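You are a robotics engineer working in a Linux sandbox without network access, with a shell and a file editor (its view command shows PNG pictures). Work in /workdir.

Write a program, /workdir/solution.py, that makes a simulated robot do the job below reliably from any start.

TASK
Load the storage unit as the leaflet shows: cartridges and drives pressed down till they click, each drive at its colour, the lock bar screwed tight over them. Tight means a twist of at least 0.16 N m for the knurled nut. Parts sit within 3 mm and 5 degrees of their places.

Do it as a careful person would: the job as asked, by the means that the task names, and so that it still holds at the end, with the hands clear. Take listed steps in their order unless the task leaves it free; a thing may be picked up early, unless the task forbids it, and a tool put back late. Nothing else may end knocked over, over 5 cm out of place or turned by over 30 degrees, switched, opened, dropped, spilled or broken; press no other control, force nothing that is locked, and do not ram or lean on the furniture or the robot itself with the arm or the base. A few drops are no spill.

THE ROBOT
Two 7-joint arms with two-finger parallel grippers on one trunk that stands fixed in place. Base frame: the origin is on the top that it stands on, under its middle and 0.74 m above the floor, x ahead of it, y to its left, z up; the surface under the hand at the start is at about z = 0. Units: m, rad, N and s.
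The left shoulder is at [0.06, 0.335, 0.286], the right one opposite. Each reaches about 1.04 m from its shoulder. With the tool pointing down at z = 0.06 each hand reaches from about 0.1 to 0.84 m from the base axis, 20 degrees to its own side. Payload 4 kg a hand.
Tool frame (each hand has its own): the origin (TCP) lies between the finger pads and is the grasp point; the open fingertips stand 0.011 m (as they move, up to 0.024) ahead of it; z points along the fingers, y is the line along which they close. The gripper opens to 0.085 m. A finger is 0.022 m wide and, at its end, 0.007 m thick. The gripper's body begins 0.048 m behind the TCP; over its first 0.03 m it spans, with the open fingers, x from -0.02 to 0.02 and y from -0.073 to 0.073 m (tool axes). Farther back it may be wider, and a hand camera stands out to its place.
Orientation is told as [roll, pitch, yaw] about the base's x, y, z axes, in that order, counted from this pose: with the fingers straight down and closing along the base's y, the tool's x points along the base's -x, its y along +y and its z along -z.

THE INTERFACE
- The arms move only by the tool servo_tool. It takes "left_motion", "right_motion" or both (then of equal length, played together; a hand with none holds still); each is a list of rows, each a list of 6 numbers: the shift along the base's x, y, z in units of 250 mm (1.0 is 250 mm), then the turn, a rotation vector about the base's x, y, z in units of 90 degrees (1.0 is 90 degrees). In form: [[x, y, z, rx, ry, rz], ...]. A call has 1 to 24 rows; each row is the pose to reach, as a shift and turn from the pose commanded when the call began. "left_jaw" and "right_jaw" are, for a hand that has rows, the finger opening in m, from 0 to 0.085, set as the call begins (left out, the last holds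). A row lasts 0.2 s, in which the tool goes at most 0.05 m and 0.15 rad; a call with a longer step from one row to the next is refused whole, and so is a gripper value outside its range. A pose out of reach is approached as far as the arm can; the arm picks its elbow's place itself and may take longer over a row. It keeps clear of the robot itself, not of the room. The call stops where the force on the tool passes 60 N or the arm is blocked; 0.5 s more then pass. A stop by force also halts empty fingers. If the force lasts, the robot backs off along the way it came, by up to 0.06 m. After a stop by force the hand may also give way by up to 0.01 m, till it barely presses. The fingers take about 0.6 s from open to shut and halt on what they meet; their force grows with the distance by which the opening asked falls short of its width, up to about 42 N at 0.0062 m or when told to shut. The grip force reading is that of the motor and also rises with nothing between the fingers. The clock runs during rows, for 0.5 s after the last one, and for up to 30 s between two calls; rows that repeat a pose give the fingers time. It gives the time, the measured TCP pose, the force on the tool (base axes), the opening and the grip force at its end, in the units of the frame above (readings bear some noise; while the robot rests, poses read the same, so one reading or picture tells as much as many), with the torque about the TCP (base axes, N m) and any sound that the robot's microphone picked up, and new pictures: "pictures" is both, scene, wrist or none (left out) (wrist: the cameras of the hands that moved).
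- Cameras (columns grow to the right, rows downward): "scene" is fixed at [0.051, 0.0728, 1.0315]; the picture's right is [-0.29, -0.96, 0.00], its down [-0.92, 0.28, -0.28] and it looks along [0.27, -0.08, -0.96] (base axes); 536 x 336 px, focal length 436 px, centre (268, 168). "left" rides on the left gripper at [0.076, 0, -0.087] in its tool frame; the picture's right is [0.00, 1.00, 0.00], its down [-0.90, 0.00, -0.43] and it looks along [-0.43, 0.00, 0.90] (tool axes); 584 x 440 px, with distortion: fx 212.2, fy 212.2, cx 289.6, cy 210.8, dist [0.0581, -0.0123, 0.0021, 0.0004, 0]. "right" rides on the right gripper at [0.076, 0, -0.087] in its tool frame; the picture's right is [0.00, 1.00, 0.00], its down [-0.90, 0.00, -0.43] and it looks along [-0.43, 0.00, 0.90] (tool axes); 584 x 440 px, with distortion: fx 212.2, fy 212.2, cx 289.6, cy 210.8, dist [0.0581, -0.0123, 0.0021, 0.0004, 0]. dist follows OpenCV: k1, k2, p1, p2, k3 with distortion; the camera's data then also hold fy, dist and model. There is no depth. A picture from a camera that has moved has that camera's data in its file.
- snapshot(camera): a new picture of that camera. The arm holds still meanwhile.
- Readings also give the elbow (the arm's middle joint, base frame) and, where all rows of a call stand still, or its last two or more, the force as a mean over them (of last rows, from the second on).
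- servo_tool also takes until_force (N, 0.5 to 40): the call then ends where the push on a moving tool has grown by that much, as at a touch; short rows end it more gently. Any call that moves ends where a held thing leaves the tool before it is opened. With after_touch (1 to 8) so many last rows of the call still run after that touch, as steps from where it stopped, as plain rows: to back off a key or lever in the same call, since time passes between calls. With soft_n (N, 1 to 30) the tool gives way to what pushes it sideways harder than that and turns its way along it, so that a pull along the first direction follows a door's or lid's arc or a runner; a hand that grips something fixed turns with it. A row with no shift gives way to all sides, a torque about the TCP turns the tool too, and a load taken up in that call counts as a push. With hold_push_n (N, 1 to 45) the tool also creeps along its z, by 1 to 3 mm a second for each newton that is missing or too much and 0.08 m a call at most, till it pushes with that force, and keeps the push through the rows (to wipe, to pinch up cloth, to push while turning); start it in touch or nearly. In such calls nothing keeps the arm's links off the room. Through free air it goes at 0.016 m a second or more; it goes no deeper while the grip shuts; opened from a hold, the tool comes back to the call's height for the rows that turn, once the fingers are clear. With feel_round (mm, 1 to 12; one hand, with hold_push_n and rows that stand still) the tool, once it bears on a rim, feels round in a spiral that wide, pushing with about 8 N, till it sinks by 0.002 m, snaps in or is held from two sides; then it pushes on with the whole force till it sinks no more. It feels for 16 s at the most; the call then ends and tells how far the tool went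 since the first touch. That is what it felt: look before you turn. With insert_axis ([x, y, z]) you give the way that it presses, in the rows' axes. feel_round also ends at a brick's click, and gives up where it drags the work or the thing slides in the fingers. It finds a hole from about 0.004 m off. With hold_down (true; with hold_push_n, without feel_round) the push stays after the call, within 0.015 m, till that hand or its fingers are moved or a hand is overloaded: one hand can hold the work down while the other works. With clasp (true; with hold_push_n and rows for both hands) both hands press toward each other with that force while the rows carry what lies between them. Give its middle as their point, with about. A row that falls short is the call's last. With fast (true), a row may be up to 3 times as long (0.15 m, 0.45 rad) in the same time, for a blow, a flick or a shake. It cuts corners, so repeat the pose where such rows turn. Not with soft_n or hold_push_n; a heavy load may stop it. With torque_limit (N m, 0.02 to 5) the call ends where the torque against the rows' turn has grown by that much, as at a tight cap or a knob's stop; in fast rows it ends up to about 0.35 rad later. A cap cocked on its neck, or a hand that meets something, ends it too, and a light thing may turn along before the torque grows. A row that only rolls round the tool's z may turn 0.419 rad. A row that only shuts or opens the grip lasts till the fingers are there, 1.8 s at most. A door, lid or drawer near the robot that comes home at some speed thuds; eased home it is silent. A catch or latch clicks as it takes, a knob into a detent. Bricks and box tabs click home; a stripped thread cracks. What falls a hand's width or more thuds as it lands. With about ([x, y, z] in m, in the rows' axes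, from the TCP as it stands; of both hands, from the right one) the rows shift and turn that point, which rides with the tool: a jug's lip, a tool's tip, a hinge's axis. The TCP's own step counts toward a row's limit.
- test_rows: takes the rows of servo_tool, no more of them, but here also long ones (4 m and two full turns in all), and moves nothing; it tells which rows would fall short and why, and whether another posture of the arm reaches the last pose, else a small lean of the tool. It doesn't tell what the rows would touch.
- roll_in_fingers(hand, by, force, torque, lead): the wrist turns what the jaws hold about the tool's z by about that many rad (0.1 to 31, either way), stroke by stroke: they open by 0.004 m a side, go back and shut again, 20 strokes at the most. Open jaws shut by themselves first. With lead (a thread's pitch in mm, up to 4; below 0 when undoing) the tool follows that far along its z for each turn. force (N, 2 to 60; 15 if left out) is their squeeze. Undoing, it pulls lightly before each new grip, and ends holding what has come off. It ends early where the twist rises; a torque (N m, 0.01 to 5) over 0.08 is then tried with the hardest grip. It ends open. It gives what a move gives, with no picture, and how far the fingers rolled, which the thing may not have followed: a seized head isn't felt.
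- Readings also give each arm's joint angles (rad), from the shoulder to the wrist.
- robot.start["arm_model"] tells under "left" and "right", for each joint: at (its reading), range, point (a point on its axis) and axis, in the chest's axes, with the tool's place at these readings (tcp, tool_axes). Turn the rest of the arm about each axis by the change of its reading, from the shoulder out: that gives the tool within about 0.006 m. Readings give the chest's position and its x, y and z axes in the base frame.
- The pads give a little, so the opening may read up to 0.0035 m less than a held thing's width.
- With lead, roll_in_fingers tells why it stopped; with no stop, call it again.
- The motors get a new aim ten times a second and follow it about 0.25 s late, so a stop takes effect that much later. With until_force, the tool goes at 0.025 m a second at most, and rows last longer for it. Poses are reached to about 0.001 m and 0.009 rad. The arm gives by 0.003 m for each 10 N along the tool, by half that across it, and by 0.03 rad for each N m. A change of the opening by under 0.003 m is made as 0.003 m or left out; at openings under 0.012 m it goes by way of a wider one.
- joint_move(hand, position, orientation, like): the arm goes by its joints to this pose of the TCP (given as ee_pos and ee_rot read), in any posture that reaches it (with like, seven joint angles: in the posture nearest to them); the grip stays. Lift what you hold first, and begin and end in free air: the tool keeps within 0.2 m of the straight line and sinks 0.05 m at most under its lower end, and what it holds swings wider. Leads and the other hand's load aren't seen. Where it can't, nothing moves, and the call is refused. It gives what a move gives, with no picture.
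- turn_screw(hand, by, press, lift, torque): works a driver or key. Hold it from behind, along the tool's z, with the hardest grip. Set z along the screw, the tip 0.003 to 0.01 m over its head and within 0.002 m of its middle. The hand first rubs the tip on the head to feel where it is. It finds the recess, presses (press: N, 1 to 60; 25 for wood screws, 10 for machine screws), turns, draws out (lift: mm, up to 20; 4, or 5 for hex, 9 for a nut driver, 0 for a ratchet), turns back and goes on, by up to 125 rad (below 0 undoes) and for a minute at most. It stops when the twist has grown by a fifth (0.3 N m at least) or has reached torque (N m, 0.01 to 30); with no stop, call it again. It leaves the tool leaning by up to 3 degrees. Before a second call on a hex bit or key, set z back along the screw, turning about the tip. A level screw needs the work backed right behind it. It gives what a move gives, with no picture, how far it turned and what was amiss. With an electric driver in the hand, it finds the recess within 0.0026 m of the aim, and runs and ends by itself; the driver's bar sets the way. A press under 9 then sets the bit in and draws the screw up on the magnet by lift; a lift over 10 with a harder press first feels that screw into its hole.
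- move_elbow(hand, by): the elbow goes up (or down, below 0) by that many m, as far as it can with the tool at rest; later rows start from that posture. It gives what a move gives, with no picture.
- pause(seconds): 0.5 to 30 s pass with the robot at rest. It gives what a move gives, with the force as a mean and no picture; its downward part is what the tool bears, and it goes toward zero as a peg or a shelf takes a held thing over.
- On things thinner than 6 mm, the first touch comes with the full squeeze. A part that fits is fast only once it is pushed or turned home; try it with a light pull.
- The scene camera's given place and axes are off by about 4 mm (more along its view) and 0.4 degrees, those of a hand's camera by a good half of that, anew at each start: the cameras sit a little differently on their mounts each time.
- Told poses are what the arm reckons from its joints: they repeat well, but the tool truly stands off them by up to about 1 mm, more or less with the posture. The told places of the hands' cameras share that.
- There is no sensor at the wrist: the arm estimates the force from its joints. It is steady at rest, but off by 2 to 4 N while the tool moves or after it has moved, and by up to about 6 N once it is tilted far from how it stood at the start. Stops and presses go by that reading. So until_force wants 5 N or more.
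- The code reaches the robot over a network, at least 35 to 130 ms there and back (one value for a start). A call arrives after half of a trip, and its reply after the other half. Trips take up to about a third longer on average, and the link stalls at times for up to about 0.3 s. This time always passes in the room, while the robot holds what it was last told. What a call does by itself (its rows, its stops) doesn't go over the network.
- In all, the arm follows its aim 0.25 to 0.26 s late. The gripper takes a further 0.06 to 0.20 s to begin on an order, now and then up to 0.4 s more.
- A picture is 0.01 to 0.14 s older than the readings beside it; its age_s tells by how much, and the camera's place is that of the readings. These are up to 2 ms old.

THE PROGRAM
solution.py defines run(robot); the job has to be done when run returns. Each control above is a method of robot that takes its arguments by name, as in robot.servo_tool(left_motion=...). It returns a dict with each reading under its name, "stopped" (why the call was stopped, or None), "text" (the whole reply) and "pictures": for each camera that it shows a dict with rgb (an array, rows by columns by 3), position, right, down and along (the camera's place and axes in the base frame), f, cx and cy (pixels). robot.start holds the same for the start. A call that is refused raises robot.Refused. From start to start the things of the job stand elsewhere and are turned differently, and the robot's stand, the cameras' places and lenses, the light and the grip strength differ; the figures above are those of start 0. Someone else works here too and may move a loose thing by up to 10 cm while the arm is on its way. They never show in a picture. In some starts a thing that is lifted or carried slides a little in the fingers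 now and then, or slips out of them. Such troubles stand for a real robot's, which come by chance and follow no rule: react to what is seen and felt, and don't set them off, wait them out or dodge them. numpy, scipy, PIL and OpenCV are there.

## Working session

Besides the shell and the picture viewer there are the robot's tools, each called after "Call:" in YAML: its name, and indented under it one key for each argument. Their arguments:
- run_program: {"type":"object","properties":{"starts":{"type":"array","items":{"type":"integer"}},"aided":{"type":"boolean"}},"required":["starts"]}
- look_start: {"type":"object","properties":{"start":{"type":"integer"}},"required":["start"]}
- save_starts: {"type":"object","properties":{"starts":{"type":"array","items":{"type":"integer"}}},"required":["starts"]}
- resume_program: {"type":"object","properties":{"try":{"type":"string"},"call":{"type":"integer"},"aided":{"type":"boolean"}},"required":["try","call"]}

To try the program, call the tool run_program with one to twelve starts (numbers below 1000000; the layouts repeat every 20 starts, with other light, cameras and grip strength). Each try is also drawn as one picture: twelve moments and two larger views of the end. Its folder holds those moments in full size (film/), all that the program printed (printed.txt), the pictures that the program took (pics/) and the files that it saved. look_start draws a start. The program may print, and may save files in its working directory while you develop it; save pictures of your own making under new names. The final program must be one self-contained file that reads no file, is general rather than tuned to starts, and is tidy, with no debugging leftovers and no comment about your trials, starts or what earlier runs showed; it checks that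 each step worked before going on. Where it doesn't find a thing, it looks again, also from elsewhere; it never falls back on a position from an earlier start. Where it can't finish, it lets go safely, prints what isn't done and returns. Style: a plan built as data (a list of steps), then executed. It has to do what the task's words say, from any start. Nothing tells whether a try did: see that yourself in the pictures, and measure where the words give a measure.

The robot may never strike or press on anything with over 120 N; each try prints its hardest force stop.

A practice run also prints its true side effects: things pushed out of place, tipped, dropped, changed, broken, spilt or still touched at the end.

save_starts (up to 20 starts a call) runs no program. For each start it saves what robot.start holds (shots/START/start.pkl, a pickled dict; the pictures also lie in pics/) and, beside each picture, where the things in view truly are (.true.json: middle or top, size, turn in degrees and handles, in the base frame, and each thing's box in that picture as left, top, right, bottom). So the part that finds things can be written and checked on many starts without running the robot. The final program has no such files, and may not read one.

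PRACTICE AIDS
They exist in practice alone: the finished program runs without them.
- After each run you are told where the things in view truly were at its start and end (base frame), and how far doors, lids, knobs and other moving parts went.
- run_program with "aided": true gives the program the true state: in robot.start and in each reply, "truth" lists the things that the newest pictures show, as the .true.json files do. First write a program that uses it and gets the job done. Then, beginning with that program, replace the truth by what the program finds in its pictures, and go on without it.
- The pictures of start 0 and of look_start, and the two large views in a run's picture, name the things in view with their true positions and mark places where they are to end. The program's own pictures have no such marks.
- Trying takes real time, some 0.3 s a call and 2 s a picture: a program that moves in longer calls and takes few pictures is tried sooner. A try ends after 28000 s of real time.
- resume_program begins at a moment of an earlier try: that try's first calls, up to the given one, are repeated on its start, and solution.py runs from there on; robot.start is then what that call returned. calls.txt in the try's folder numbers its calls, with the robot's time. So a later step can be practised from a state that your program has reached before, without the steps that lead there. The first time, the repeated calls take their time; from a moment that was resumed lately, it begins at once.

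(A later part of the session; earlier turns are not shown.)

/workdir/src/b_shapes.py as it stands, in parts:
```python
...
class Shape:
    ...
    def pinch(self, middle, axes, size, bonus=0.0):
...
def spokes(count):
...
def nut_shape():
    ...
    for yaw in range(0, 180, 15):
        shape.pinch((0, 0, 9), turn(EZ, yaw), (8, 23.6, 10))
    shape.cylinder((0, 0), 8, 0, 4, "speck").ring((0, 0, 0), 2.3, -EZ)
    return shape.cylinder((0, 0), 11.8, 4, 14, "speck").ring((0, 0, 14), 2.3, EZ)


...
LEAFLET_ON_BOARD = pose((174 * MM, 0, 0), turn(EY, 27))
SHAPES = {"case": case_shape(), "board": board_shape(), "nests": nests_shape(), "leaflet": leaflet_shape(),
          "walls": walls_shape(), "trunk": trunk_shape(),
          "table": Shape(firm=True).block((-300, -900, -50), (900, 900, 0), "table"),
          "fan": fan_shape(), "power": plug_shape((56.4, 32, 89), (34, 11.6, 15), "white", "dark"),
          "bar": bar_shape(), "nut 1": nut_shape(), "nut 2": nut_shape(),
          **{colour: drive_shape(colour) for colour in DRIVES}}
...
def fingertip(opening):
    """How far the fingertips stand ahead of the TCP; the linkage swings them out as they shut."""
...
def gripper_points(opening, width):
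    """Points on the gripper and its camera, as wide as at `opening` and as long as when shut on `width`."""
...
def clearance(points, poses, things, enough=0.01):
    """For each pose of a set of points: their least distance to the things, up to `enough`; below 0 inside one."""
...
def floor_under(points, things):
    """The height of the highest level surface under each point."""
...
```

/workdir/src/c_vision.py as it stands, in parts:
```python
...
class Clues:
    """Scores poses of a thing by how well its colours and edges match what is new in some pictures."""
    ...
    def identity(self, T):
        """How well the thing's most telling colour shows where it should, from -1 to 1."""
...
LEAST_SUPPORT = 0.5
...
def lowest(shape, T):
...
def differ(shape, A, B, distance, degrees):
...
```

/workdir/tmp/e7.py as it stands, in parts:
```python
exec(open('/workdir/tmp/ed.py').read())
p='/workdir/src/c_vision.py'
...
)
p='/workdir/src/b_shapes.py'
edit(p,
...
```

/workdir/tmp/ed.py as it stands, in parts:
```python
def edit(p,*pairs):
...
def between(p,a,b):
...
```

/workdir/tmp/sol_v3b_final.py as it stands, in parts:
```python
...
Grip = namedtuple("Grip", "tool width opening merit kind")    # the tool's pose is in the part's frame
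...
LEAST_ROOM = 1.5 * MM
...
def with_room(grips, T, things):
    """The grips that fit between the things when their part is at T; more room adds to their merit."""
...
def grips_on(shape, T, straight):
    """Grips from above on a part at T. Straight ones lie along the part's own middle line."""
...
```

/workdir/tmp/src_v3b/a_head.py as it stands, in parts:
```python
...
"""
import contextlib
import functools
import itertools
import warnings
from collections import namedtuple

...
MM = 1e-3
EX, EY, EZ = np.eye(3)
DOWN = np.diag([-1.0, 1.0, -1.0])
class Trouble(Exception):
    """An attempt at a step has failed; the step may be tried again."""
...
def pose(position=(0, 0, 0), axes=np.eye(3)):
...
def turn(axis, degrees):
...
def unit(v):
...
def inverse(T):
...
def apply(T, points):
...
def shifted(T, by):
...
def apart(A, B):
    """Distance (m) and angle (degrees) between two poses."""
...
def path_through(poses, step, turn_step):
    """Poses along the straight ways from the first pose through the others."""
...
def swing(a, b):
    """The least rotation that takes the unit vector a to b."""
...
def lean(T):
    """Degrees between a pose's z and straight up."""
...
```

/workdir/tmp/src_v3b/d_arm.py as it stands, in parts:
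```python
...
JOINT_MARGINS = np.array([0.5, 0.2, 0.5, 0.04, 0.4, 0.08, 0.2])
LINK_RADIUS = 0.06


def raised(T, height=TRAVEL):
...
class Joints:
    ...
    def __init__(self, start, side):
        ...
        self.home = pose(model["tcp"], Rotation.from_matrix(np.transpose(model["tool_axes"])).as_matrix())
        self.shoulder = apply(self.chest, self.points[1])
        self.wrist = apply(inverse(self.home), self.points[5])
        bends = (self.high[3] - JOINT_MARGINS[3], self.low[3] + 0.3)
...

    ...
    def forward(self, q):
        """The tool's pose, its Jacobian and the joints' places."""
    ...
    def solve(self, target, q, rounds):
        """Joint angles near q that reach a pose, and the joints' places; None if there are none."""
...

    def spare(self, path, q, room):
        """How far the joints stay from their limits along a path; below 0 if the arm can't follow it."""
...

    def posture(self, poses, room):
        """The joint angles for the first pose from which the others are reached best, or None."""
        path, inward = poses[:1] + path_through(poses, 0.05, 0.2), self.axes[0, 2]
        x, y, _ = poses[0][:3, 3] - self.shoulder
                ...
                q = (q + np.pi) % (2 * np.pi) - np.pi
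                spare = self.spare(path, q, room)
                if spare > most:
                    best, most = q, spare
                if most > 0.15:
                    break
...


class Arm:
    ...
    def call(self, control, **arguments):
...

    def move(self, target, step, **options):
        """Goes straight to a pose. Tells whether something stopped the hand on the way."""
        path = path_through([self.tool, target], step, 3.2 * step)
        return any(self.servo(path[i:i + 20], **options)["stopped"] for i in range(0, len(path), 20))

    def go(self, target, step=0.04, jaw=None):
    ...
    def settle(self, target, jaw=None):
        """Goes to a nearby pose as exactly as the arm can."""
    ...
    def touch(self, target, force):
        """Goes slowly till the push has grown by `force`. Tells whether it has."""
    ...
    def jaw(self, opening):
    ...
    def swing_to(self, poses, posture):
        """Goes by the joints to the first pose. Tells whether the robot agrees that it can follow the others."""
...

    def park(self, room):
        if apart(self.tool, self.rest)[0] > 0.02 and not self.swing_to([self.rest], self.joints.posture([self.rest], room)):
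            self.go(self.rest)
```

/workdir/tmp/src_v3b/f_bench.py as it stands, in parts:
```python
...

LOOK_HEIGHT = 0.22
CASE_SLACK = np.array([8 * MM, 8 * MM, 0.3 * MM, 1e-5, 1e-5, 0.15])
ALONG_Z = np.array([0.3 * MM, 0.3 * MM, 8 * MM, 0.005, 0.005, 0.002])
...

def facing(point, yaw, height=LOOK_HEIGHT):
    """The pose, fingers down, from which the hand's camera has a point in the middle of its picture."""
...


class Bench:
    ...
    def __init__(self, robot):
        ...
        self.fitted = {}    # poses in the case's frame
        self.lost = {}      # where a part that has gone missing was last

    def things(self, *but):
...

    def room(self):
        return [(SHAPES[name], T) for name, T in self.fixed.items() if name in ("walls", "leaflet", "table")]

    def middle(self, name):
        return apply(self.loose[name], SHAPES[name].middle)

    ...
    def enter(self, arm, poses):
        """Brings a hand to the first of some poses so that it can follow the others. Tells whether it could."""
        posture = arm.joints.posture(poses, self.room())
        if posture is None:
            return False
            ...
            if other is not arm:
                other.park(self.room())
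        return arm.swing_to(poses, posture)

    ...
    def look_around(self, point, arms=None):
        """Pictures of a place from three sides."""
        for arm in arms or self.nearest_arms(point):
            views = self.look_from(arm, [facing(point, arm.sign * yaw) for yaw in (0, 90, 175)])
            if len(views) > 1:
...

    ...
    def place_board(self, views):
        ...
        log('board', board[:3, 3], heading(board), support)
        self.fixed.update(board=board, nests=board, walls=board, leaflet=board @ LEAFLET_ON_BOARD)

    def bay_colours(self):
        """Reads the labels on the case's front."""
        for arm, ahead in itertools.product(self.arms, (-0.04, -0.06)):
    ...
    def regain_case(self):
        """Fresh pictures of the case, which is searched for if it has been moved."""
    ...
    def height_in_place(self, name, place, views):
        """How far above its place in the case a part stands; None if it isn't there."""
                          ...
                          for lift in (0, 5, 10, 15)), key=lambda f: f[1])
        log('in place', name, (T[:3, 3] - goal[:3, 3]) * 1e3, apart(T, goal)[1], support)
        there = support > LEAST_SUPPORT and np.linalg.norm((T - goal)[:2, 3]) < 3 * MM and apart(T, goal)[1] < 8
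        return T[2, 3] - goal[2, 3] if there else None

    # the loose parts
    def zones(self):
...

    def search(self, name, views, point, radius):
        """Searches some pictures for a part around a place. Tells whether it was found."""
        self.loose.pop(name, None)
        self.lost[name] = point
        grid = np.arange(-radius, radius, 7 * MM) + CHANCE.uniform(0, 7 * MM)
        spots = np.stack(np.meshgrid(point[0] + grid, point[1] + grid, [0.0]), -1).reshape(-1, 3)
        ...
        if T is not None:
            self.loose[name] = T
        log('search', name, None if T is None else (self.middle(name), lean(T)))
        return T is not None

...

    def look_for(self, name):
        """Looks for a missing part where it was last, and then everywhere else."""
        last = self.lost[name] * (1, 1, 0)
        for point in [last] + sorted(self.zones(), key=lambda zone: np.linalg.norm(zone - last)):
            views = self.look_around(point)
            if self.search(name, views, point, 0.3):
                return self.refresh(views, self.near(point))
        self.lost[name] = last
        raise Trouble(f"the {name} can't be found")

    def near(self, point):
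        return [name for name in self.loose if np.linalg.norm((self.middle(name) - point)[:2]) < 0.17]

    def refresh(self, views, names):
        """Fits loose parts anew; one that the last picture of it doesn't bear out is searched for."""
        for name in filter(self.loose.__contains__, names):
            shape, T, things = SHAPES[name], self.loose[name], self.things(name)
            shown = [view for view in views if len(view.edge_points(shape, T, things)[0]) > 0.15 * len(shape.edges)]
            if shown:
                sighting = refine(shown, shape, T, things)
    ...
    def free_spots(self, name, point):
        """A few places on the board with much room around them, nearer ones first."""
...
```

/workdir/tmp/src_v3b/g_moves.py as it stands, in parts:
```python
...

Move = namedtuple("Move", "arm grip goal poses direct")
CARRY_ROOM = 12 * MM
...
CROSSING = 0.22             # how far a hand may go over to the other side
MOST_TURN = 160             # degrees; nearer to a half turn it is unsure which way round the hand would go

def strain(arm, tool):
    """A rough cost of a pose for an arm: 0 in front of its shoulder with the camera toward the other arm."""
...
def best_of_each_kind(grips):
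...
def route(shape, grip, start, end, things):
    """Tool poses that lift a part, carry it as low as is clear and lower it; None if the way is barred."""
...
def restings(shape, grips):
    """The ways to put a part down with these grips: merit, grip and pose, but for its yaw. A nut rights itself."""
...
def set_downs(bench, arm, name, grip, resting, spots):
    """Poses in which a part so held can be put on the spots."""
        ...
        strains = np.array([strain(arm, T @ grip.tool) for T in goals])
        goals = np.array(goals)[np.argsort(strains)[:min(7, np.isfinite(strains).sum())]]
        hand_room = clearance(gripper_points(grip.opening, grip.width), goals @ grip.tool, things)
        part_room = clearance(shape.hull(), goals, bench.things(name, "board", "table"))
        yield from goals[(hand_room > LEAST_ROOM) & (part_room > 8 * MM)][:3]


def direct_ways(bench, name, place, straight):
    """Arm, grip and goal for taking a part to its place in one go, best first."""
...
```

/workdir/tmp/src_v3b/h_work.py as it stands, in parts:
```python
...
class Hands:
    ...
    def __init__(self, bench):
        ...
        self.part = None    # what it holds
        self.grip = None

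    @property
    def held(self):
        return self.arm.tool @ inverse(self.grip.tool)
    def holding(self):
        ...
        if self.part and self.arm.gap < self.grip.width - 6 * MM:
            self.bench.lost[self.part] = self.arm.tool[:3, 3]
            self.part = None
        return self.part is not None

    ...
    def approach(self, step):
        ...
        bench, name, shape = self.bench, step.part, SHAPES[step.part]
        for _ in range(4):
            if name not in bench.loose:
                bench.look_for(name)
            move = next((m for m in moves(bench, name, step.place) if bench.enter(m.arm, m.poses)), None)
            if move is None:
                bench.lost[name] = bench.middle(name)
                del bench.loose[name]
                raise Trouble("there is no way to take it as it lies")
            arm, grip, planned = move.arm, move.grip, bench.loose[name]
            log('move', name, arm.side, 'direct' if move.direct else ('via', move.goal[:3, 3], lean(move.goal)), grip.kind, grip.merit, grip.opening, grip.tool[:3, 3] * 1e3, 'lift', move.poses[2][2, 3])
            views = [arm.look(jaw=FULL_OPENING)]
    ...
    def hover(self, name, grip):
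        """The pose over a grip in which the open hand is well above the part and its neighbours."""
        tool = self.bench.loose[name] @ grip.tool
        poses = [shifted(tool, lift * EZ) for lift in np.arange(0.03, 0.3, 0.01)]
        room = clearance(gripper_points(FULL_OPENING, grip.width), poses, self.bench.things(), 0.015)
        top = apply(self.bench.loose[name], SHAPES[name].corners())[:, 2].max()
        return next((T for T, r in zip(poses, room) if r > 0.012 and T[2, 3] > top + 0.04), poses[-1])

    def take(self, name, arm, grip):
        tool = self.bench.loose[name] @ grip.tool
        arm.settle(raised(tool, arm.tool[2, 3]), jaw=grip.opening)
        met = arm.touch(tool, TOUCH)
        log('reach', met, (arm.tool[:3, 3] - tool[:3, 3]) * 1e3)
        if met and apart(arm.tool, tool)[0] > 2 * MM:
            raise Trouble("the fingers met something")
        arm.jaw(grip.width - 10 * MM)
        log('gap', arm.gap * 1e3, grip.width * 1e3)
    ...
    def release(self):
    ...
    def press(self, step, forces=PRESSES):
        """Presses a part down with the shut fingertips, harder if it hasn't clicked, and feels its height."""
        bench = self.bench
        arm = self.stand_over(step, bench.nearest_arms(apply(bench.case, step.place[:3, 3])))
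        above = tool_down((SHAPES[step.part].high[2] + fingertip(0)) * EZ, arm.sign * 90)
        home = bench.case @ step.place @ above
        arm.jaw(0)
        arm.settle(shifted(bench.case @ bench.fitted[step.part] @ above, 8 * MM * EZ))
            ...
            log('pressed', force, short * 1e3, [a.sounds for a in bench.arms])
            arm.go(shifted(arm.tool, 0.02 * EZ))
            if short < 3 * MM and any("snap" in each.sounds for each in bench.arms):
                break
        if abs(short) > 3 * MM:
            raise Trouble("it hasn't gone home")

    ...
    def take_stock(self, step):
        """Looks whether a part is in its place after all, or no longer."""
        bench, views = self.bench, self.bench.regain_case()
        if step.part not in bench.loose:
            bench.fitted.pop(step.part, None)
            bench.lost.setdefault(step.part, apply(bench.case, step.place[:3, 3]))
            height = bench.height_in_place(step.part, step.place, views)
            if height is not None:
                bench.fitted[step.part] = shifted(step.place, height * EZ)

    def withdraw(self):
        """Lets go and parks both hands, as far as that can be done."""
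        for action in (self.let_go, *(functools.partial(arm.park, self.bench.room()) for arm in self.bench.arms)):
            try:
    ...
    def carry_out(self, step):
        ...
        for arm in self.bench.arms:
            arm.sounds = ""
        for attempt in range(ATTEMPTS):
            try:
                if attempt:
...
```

```bash
cd /workdir && cat > tmp/e8.py <<'E'
exec(open('/workdir/tmp/ed.py').read())
# ---- arm
p='/workdir/src/d_arm.py'
edit(p,
('LINK_RADIUS = 0.06\n','LINK_RADIUS = 0.05\n'),
('''        self.shoulder = apply(self.chest, self.points[1])
''','''        self.room = []          # the things that the links are to keep clear of
        self.shoulder = apply(self.chest, self.points[1])
'''),
(between(p,'    def spare(self, path, q, room):','        path, inward ='),
'''    def follow(self, path, q):
        """Along a path, as far as it is reached: how far the joints stay from their limits, and the links from the room."""
        spares, links = [], []
        for T in path:
            q, points = self.solve(T, q, 6)
            if q is None:
                break
            spares.append((np.minimum(q - self.low, self.high - q) - JOINT_MARGINS).min())
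            links += map(pose, points[3:])
        rooms = clearance(np.zeros((1, 3)), links, self.room, 0.3).reshape(-1, 4).min(1, initial=1) - LINK_RADIUS
        return np.array(spares), rooms

    def posture(self, poses):
        """The joint angles for the first pose from which the others are reached best, or None."""
'''),
('''                spare = self.spare(path, q, room)
                if spare > most:
                    best, most = q, spare
''','''                spares, rooms = self.follow(path, q)
                if len(spares) == len(path) and rooms.min() > 0.03 and spares.min() > most:
                    best, most = q, spares.min()
'''),
('''        path = path_through([self.tool, target], step, 3.2 * step)
''','''        self.mind_elbow(target)
        path = path_through([self.tool, target], step, 3.2 * step)
'''),
('''    def move(self, target, step, **options):
''','''    def mind_elbow(self, target):
        """Raises the elbow if it would swing into a wall on the way to a pose."""
        for _ in range(3):
            rooms = self.joints.follow([self.tool] + path_through([self.tool, target], 0.03, 0.07), self.angles)[1]
            if len(rooms) == 0 or rooms.min() > min(0, rooms[0] - 5 * MM):
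                return
            log('elbow', rooms.min(), self.joints.forward(self.angles)[2][3])
            self.call(self.robot.move_elbow, hand=self.side, by=0.08)
        raise Trouble(f"the {self.side} elbow has no room")

    def move(self, target, step, **options):
'''),
('''    def park(self, room):
        if apart(self.tool, self.rest)[0] > 0.02 and not self.swing_to([self.rest], self.joints.posture([self.rest], room)):
''','''    def park(self):
        if apart(self.tool, self.rest)[0] > 0.02 and not self.swing_to([self.rest], self.joints.posture([self.rest])):
'''),
)
# ---- shapes
p='/workdir/src/b_shapes.py'
edit(p,
('''        shape.pinch((0, 0, 9), turn(EZ, yaw), (8, 23.6, 10))
''','''        shape.pinch((0, 0, 9), turn(EZ, yaw), (8, 23.6, 10))
    shape.pinch((0, 0, 7), turn(EX, 90), (12, 14, 12))
'''),
)
# ---- bench
p='/workdir/src/f_bench.py'
edit(p,
('LOOK_HEIGHT = 0.22\n',''),
('def facing(point, yaw, height=LOOK_HEIGHT):','def facing(point, yaw, height):'),
('''        self.lost = {}      # where a part that has gone missing was last
''','''        self.lost = {}      # where each missing part was last
        self.sought = set()             # missing parts that have been looked for everywhere
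        self.failures = Counter()       # of grips, by part and pair of faces
'''),
(between(p,'    def room(self):','    def middle('),''),
('''        posture = arm.joints.posture(poses, self.room())
''','''        posture = arm.joints.posture(poses)
'''),
('other.park(self.room())','other.park()'),
('''        """Pictures of a place from three sides."""
''','''        """Pictures of a place from three sides; from higher up while a tall part may be standing on others."""
        height = 0.28 if any(SHAPES[name].high[2] > 0.05 for name in self.lost) else 0.22
'''),
('facing(point, arm.sign * yaw) for yaw','facing(point, arm.sign * yaw, height) for yaw'),
('''leaflet=board @ LEAFLET_ON_BOARD)
''','''leaflet=board @ LEAFLET_ON_BOARD)
        for arm in self.arms:
            arm.joints.room = [(SHAPES[name], self.fixed[name]) for name in ("walls", "leaflet", "table")]
'''),
('''        log('in place', name, (T[:3, 3] - goal[:3, 3]) * 1e3, apart(T, goal)[1], support)
        there = support > LEAST_SUPPORT and np.linalg.norm((T - goal)[:2, 3]) < 3 * MM and apart(T, goal)[1] < 8
        return T[2, 3] - goal[2, 3] if there else None
''','''        identity = Clues(views, shape, things).identity(T)
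        log('in place', name, (T[:3, 3] - goal[:3, 3]) * 1e3, apart(T, goal)[1], support, identity)
        there = np.linalg.norm((T - goal)[:2, 3]) < 3 * MM and apart(T, goal)[1] < 8
        return T[2, 3] - goal[2, 3] if there and support > LEAST_SUPPORT and identity > -0.3 else None
'''),
('''    def search(self, name, views, point, radius):
        """Searches some pictures for a part around a place. Tells whether it was found."""
        self.loose.pop(name, None)
        self.lost[name] = point
''','''    def lose(self, name, point):
        self.loose.pop(name, None)
        self.fitted.pop(name, None)
        self.sought.discard(name)
        self.lost[name] = point

    def search(self, name, views, point, radius):
        """Searches some pictures for a part around a place. Tells whether it was found."""
        if name not in self.lost:
            self.lose(name, point)
'''),
('''            self.loose[name] = T
        log('search\'''','''            self.loose[name] = T
            del self.lost[name]
        log('search\''''),
(between(p,'    def look_for(self, name):','    def near('),
'''    def look_for(self, name):
        """Looks for a missing part where it was last, and then everywhere else."""
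        self.sought.add(name)
        last = self.lost[name] * (1, 1, 0)
        for point in [last] + sorted(self.zones(), key=lambda zone: np.linalg.norm(zone - last)):
            views = self.look_around(point)
            self.refresh(views, self.near(point))
            if self.search(name, views, point, 0.3):
                return self.refresh(views, self.near(self.middle(name)))

    def locate(self, name):
        """Makes sure that a part's place is known. Other missing parts are looked for too, since they may be in the way."""
        for other in [*(self.lost.keys() - self.sought - {name}), name]:
            if other in self.lost:
                self.look_for(other)
        if name in self.lost:
            raise Trouble("it can't be found")

'''),
)
edit('/workdir/src/a_head.py',('from collections import namedtuple','from collections import Counter, namedtuple'),('import contextlib\n','import contextlib\nimport copy\n'))
# ---- moves
p='/workdir/src/g_moves.py'
edit(p,
('Move = namedtuple("Move", "arm grip goal poses direct")','Move = namedtuple("Move", "purpose arm grip goal poses")'),
('''        goals = np.array(goals)[np.argsort(strains)[:min(7, np.isfinite(strains).sum())]]
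''','''        goals = np.array(goals)[np.argsort(strains)[:min(7, np.isfinite(strains).sum())]]
'''),
('        yield from goals[(hand_room > LEAST_ROOM) & (part_room > 8 * MM)][:3]','        yield from goals[(hand_room > LEAST_ROOM) & (part_room > 8 * MM)][:4]'),
(between(p,'def direct_ways(',None),
'''def direct_ways(bench, name, grips, place):
    """Arm, grip and goal for taking a part to its place in one go, best first."""
    shape, T, goal = SHAPES[name], bench.loose[name], bench.case @ place
    grips = [grip for grip in grips if -0.01 < grip.tool[2, 0] < 0.75 and grip.tool[2, 2] < 0]
    grips = best_of_each_kind(with_room(grips, goal, bench.things(name)))
    ways = [(strain(arm, T @ grip.tool) + 2 * strain(arm, goal @ flip @ grip.tool) - grip.merit, arm, grip, goal @ flip)
            for arm in bench.arms for grip in grips for flip in shape.flips if flip[2, 2] > 0]
    return [way[1:] for way in sorted(ways, key=lambda w: w[0])[:40] if way[0] < np.inf]


def roundabout_ways(bench, name, grips, upright):
    """Arm, grip and goal for standing a part up on a free spot, or else for laying it down there."""
    T, spots = bench.loose[name], bench.free_spots(name, bench.middle(name))
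    ways = [(strain(arm, T @ grip.tool) - merit, arm, grip, resting)
            for merit, grip, resting in restings(SHAPES[name], grips) if (resting[2, 2] > 0.5) == upright
            for arm in bench.arms]
    for cost, arm, grip, resting in sorted(ways, key=lambda w: w[0])[:60]:
        if cost < np.inf and arm.joints.posture([raised(T @ grip.tool), T @ grip.tool]) is not None:
            for goal in set_downs(bench, arm, name, grip, resting, spots):
                yield arm, grip, goal


def carries(purpose, bench, name, ways):
    """The moves for those ways that are clear and in reach."""
    for arm, grip, goal in ways:
        poses = route(SHAPES[name], grip, bench.loose[name] @ grip.tool, goal @ grip.tool, bench.things(name))
        if poses:
            poses = [raised(poses[1]), *poses, raised(poses[-1])]
            if arm.joints.posture(poses) is not None:
                yield Move(purpose, arm, grip, goal, poses)


def slides_to_room(bench, name, grips):
    """Shifts along the floor after which more of the grips would have room, best first."""
    shape, T, things = SHAPES[name], bench.loose[name], bench.things(name)
    lifted, spots, rated = shifted(T, 2 * MM * EZ), bench.free_spots(name, bench.middle(name)), []
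    least = min(0, clearance(shape.hull(), lifted, things)[0]) - 1 * MM
    for way in spokes(24):
        shifts = np.outer(np.arange(0.01, 0.205, 0.01), way)
        free = clearance(shape.hull(), [shifted(lifted, shift) for shift in shifts], things) > least
        free &= floor_under(bench.middle(name) + shifts, things) > lowest(shape, T) - 0.02
        options = []
        for shift in shifts[np.logical_and.accumulate(free)][2::3]:
            goal = shifted(T, shift)
            count = sum(min(strain(arm, goal @ grip.tool) for arm in bench.arms) < np.inf for grip in with_room(grips, goal, things))
            aside = min(np.linalg.norm(bench.middle(name) + shift - spot) for spot in spots)
            if count:
                options.append((count / len(grips) - 3 * np.linalg.norm(shift) - aside, shift))
        rated += sorted(options, key=lambda o: -o[0])[:1]
    return [shift * min(1, LONGEST_SHOVE / np.linalg.norm(shift)) for _, shift in sorted(rated, key=lambda r: -r[0])]


def shoves(bench, name, grips):
    """Moves in which the shut fingers push a part to where it can be gripped; the bar on its side is tipped over."""
    shape, T, things, hand = SHAPES[name], bench.loose[name], bench.things(name), gripper_points(0, 0)
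    hull = apply(T, shape.hull())
    if grips:
        shifts, height = slides_to_room(bench, name, best_of_each_kind(grips)), hull[:, 2].min() + 4 * MM
    else:
        shifts, height = [s * 0.025 * unit(T[:3, 2] * (1, 1, 0)) for s in (1, -1)], hull[:, 2].max() - 6 * MM
    for shift in shifts:
        way, ways = unit(shift), []
        for aside, yaw, pitch in itertools.product((0, 12, -12, 24, -24), range(0, 360, 30), (0, 20, -20)):
            middle = bench.middle(name) + aside * MM * np.cross(EZ, way)
            met = hull[(np.abs((hull - middle) @ np.cross(EZ, way)) < 5 * MM) & (hull[:, 2] < height + 0.03)]
            if len(met):
                tips = np.r_[(middle + (((met - middle) @ way).min() - BEHIND) * way)[:2], height + abs(pitch) / 5 * MM]
                axes = swing(EX, way) @ turn(EZ, yaw) @ turn(EY, pitch) @ DOWN
                start = pose(tips, axes) @ pose(-fingertip(0) * EZ)
                cost = abs(aside) / 30 + abs(pitch) / 200 + 0.1 * (yaw % 90 > 0)
                ways += [(cost + strain(arm, start) + strain(arm, shifted(start, shift)), arm, start) for arm in bench.arms]
        ways = [w for w in sorted(ways, key=lambda w: w[0]) if w[0] < np.inf]
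        room = clearance(hand, [start for _, _, start in ways], bench.things())
        for (_, arm, start), _ in itertools.islice(filter(lambda w: w[1] > LEAST_ROOM, zip(ways, room)), 25):
            end = shifted(start, shift + (BEHIND - 10 * MM) * way)
            poses = [raised(start), start, end, raised(end)]
            if clearance(hand, path_through(poses, 0.01, 1), things).min() > LEAST_ROOM and arm.joints.posture(poses) is not None:
                yield Move("shove", arm, Grip(inverse(T) @ start, 0, 0, 0, None), shifted(T, shift), poses)


def moves(bench, name, place, detours=True):
    """The moves that bring a loose part on, best first. A detour must end where a better move can begin."""
    shape = SHAPES[name]
    T = bench.loose[name] = max((bench.loose[name] @ flip for flip in shape.flips), key=lambda F: round(F[2, 2], 3))
    for straight in (True, False):
        every = [grip._replace(merit=grip.merit - 0.3 * max(0, bench.failures[name, grip.kind[0] // 2] - 1))
                 for grip in grips_on(shape, T, straight)]
        grips = with_room(every, T, bench.things(name))
        yield from carries("fit", bench, name, direct_ways(bench, name, grips, place))
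    yield from carries("set down", bench, name, roundabout_ways(bench, name, grips, True))
    if detours:
        tried, later = [], copy.copy(bench)
        for move in carries("set down", bench, name, roundabout_ways(bench, name, grips, False)):
            if all(differ(shape, move.goal, goal, 0.03, 20) for goal in tried + [T]):
                tried.append(move.goal)
                later.loose = {**bench.loose, name: move.goal}
                if next(moves(later, name, place, False), None):
                    yield move
            if len(tried) > 12:
                break
        yield from shoves(bench, name, every)
'''),
('''MOST_TURN = 160 ''','''LONGEST_SHOVE, BEHIND = 0.12, 22 * MM       # a shove begins so far behind the part
MOST_TURN = 160 '''),
)
# ---- work
p='/workdir/src/h_work.py'
edit(p,
('''        self.grip = None

''','''        self.grip = None
        self.felt_empty = False     # the fingers have found nothing in the place that is being filled

'''),
('''            self.bench.lost[self.part] = self.arm.tool[:3, 3]
            self.part = None
        return''','''            self.bench.failures[self.part, self.grip.kind[0] // 2] += 1
            self.bench.lose(self.part, self.arm.tool[:3, 3])
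            self.part = None
        return'''),
('''            if name not in bench.loose:
                bench.look_for(name)
''','''            bench.locate(name)
'''),
('''                bench.lost[name] = bench.middle(name)
                del bench.loose[name]
                raise Trouble("there is no way''','''                bench.lose(name, bench.middle(name))
                raise Trouble("there is no way'''),
("""'direct' if move.direct else ('via', move.goal[:3, 3], lean(move.goal))""","""move.purpose, (move.goal[:3, 3], lean(move.goal)) if move.purpose != 'fit' else ''"""),
('''        tool = self.bench.loose[name] @ grip.tool
        arm.settle(raised(tool, arm.tool[2, 3]), jaw=grip.opening)
        met = arm.touch(tool, TOUCH)
        log('reach', met, (arm.tool[:3, 3] - tool[:3, 3]) * 1e3)
        if met and apart(arm.tool, tool)[0] > 2 * MM:
            raise Trouble("the fingers met something")
        arm.jaw(grip.width - 10 * MM)
        log('gap', arm.gap * 1e3, grip.width * 1e3)
        if not -5 * MM < arm.gap - grip.width < 3 * MM:
            arm.jaw(grip.opening)
            raise Trouble("the fingers didn't close on it")
        self.arm, self.part, self.grip = arm, name, grip
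        del self.bench.loose[name]
''','''        reached = self.reach(name, arm, grip)
        if reached:
            arm.jaw(grip.width - 10 * MM)
        log('gap', arm.gap * 1e3, grip.width * 1e3)
        if not reached or not -5 * MM < arm.gap - grip.width < 3 * MM:
            arm.jaw(grip.opening)
            self.bench.failures[name, grip.kind[0] // 2] += 2
            self.bench.lose(name, self.bench.middle(name))
            raise Trouble("the fingers didn't close on it" if reached else "the fingers met something")
        self.arm, self.part, self.grip = arm, name, grip
        del self.bench.loose[name]

    def shove(self, name, move):
        """Pushes a part along with the shut fingers. Where it ends up has to be seen."""
        arm, shift = move.arm, (move.poses[2] - move.poses[1])[:3, 3]
        reached = self.reach(name, arm, move.grip)
        self.bench.lose(name, apply(move.goal, SHAPES[name].middle))
        if not reached:
            raise Trouble("the fingers met something")
        met = arm.touch(shifted(arm.tool, shift), TOUCH)
        log('shoved', met, shift * 1e3, (arm.tool - move.poses[1])[:3, 3] * 1e3)
        arm.go(shifted(arm.tool, -5 * MM * unit(shift)))
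        arm.go(shifted(arm.tool, 0.03 * EZ), 0.01)
'''),
('''    def take(self, name, arm, grip):
''','''    def reach(self, name, arm, grip):
        """Lowers the fingers to a grip. Tells whether they got there."""
        tool = self.bench.loose[name] @ grip.tool
        arm.settle(raised(tool, arm.tool[2, 3]), jaw=grip.opening)
        met = arm.touch(tool, TOUCH)
        log('reach', met, (arm.tool[:3, 3] - tool[:3, 3]) * 1e3)
        return not met or apart(arm.tool, tool)[0] < 2 * MM

    def take(self, name, arm, grip):
'''),
('''        for _ in range(4):
            move = self.approach(step)
            self.take(step.part, move.arm, move.grip)
            if move.direct:
                return self.insert(step, move.goal)
            self.set_down(move.goal)
''','''        for _ in range(5):
            move = self.approach(step)
            if move.purpose == "shove":
                self.shove(step.part, move)
                continue
            self.take(step.part, move.arm, move.grip)
            if move.purpose == "fit":
                self.felt_empty = False
                return self.insert(step, move.goal)
            self.set_down(move.goal)
'''),
('''            arm.go(shifted(arm.tool, 0.02 * EZ))
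            if short < 3 * MM and any("snap" in each.sounds for each in bench.arms):
                break
''','''            arm.go(shifted(arm.tool, 0.02 * EZ))
            self.felt_empty = short < -5 * MM
            if self.felt_empty or short < 3 * MM and any("snap" in each.sounds for each in bench.arms):
                break
'''),
('''            bench.lost[self.part] = self.arm.tool[:3, 3]
            self.release()''','''            bench.lose(self.part, self.arm.tool[:3, 3])
            self.release()'''),
('''        if step.part not in bench.loose:
            bench.fitted.pop(step.part, None)
            bench.lost.setdefault(step.part, apply(bench.case, step.place[:3, 3]))
            height = bench.height_in_place(step.part, step.place, views)
            if height is not None:
                bench.fitted[step.part] = shifted(step.place, height * EZ)
''','''        if step.part in bench.lost and not self.felt_empty:
            height = bench.height_in_place(step.part, step.place, views)
            if height is not None:
                bench.fitted[step.part] = shifted(step.place, height * EZ)
                del bench.lost[step.part]
'''),
('''        bench, views = self.bench, self.bench.regain_case()
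''','''        bench = self.bench
        if step.part in bench.fitted:
            bench.lose(step.part, apply(bench.case, step.place[:3, 3]))
        views = bench.regain_case()
'''),
('''        for action in (self.let_go, *(functools.partial(arm.park, self.bench.room()) for arm in self.bench.arms)):''',
'''        for action in (self.let_go, *(arm.park for arm in self.bench.arms)):'''),
('''            arm.sounds = ""
        for attempt''','''            arm.sounds = ""
        self.felt_empty = False
        for attempt'''),
)
E
python3 tmp/e8.py && grep -n "room()" src/*.py; cat tmp/o1 tmp/o2
```

```text
start41 126s
start44 155s
start42 72s
start46 192s
start49 71s
```

```bash
cd /workdir; ls; wc -l src/*.py; pgrep -af t35; cat tmp/o1 tmp/o2; cat build.sh
```

```text
build.sh
dev
pics
runs
shots
solution.py
src
start0
tmp
   107 src/a_head.py
   345 src/b_shapes.py
   503 src/c_vision.py
   190 src/d_arm.py
    47 src/e_grips.py
   229 src/f_bench.py
   165 src/g_moves.py
   373 src/h_work.py
  1959 total
start41 126s
start44 155s
start42 72s
start46 192s
start49 71s
#!/bin/sh
# joins the sources; extra files (experiments) may be given as arguments; with none, log lines are stripped
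cd /workdir && python3 - "$@" <<'P'
import glob,sys,re
files=sorted(glob.glob('src/[a-z]_*.py'))+sys.argv[1:]
text='\n\n\n'.join(open(f).read().strip('\n') for f in files)+'\n'
if len(sys.argv)==1: text=re.sub(r'(?m)^ *log\(.*\n','',text)
compile(text,'solution.py','exec')
open('solution.py','w').write(text)
P
```

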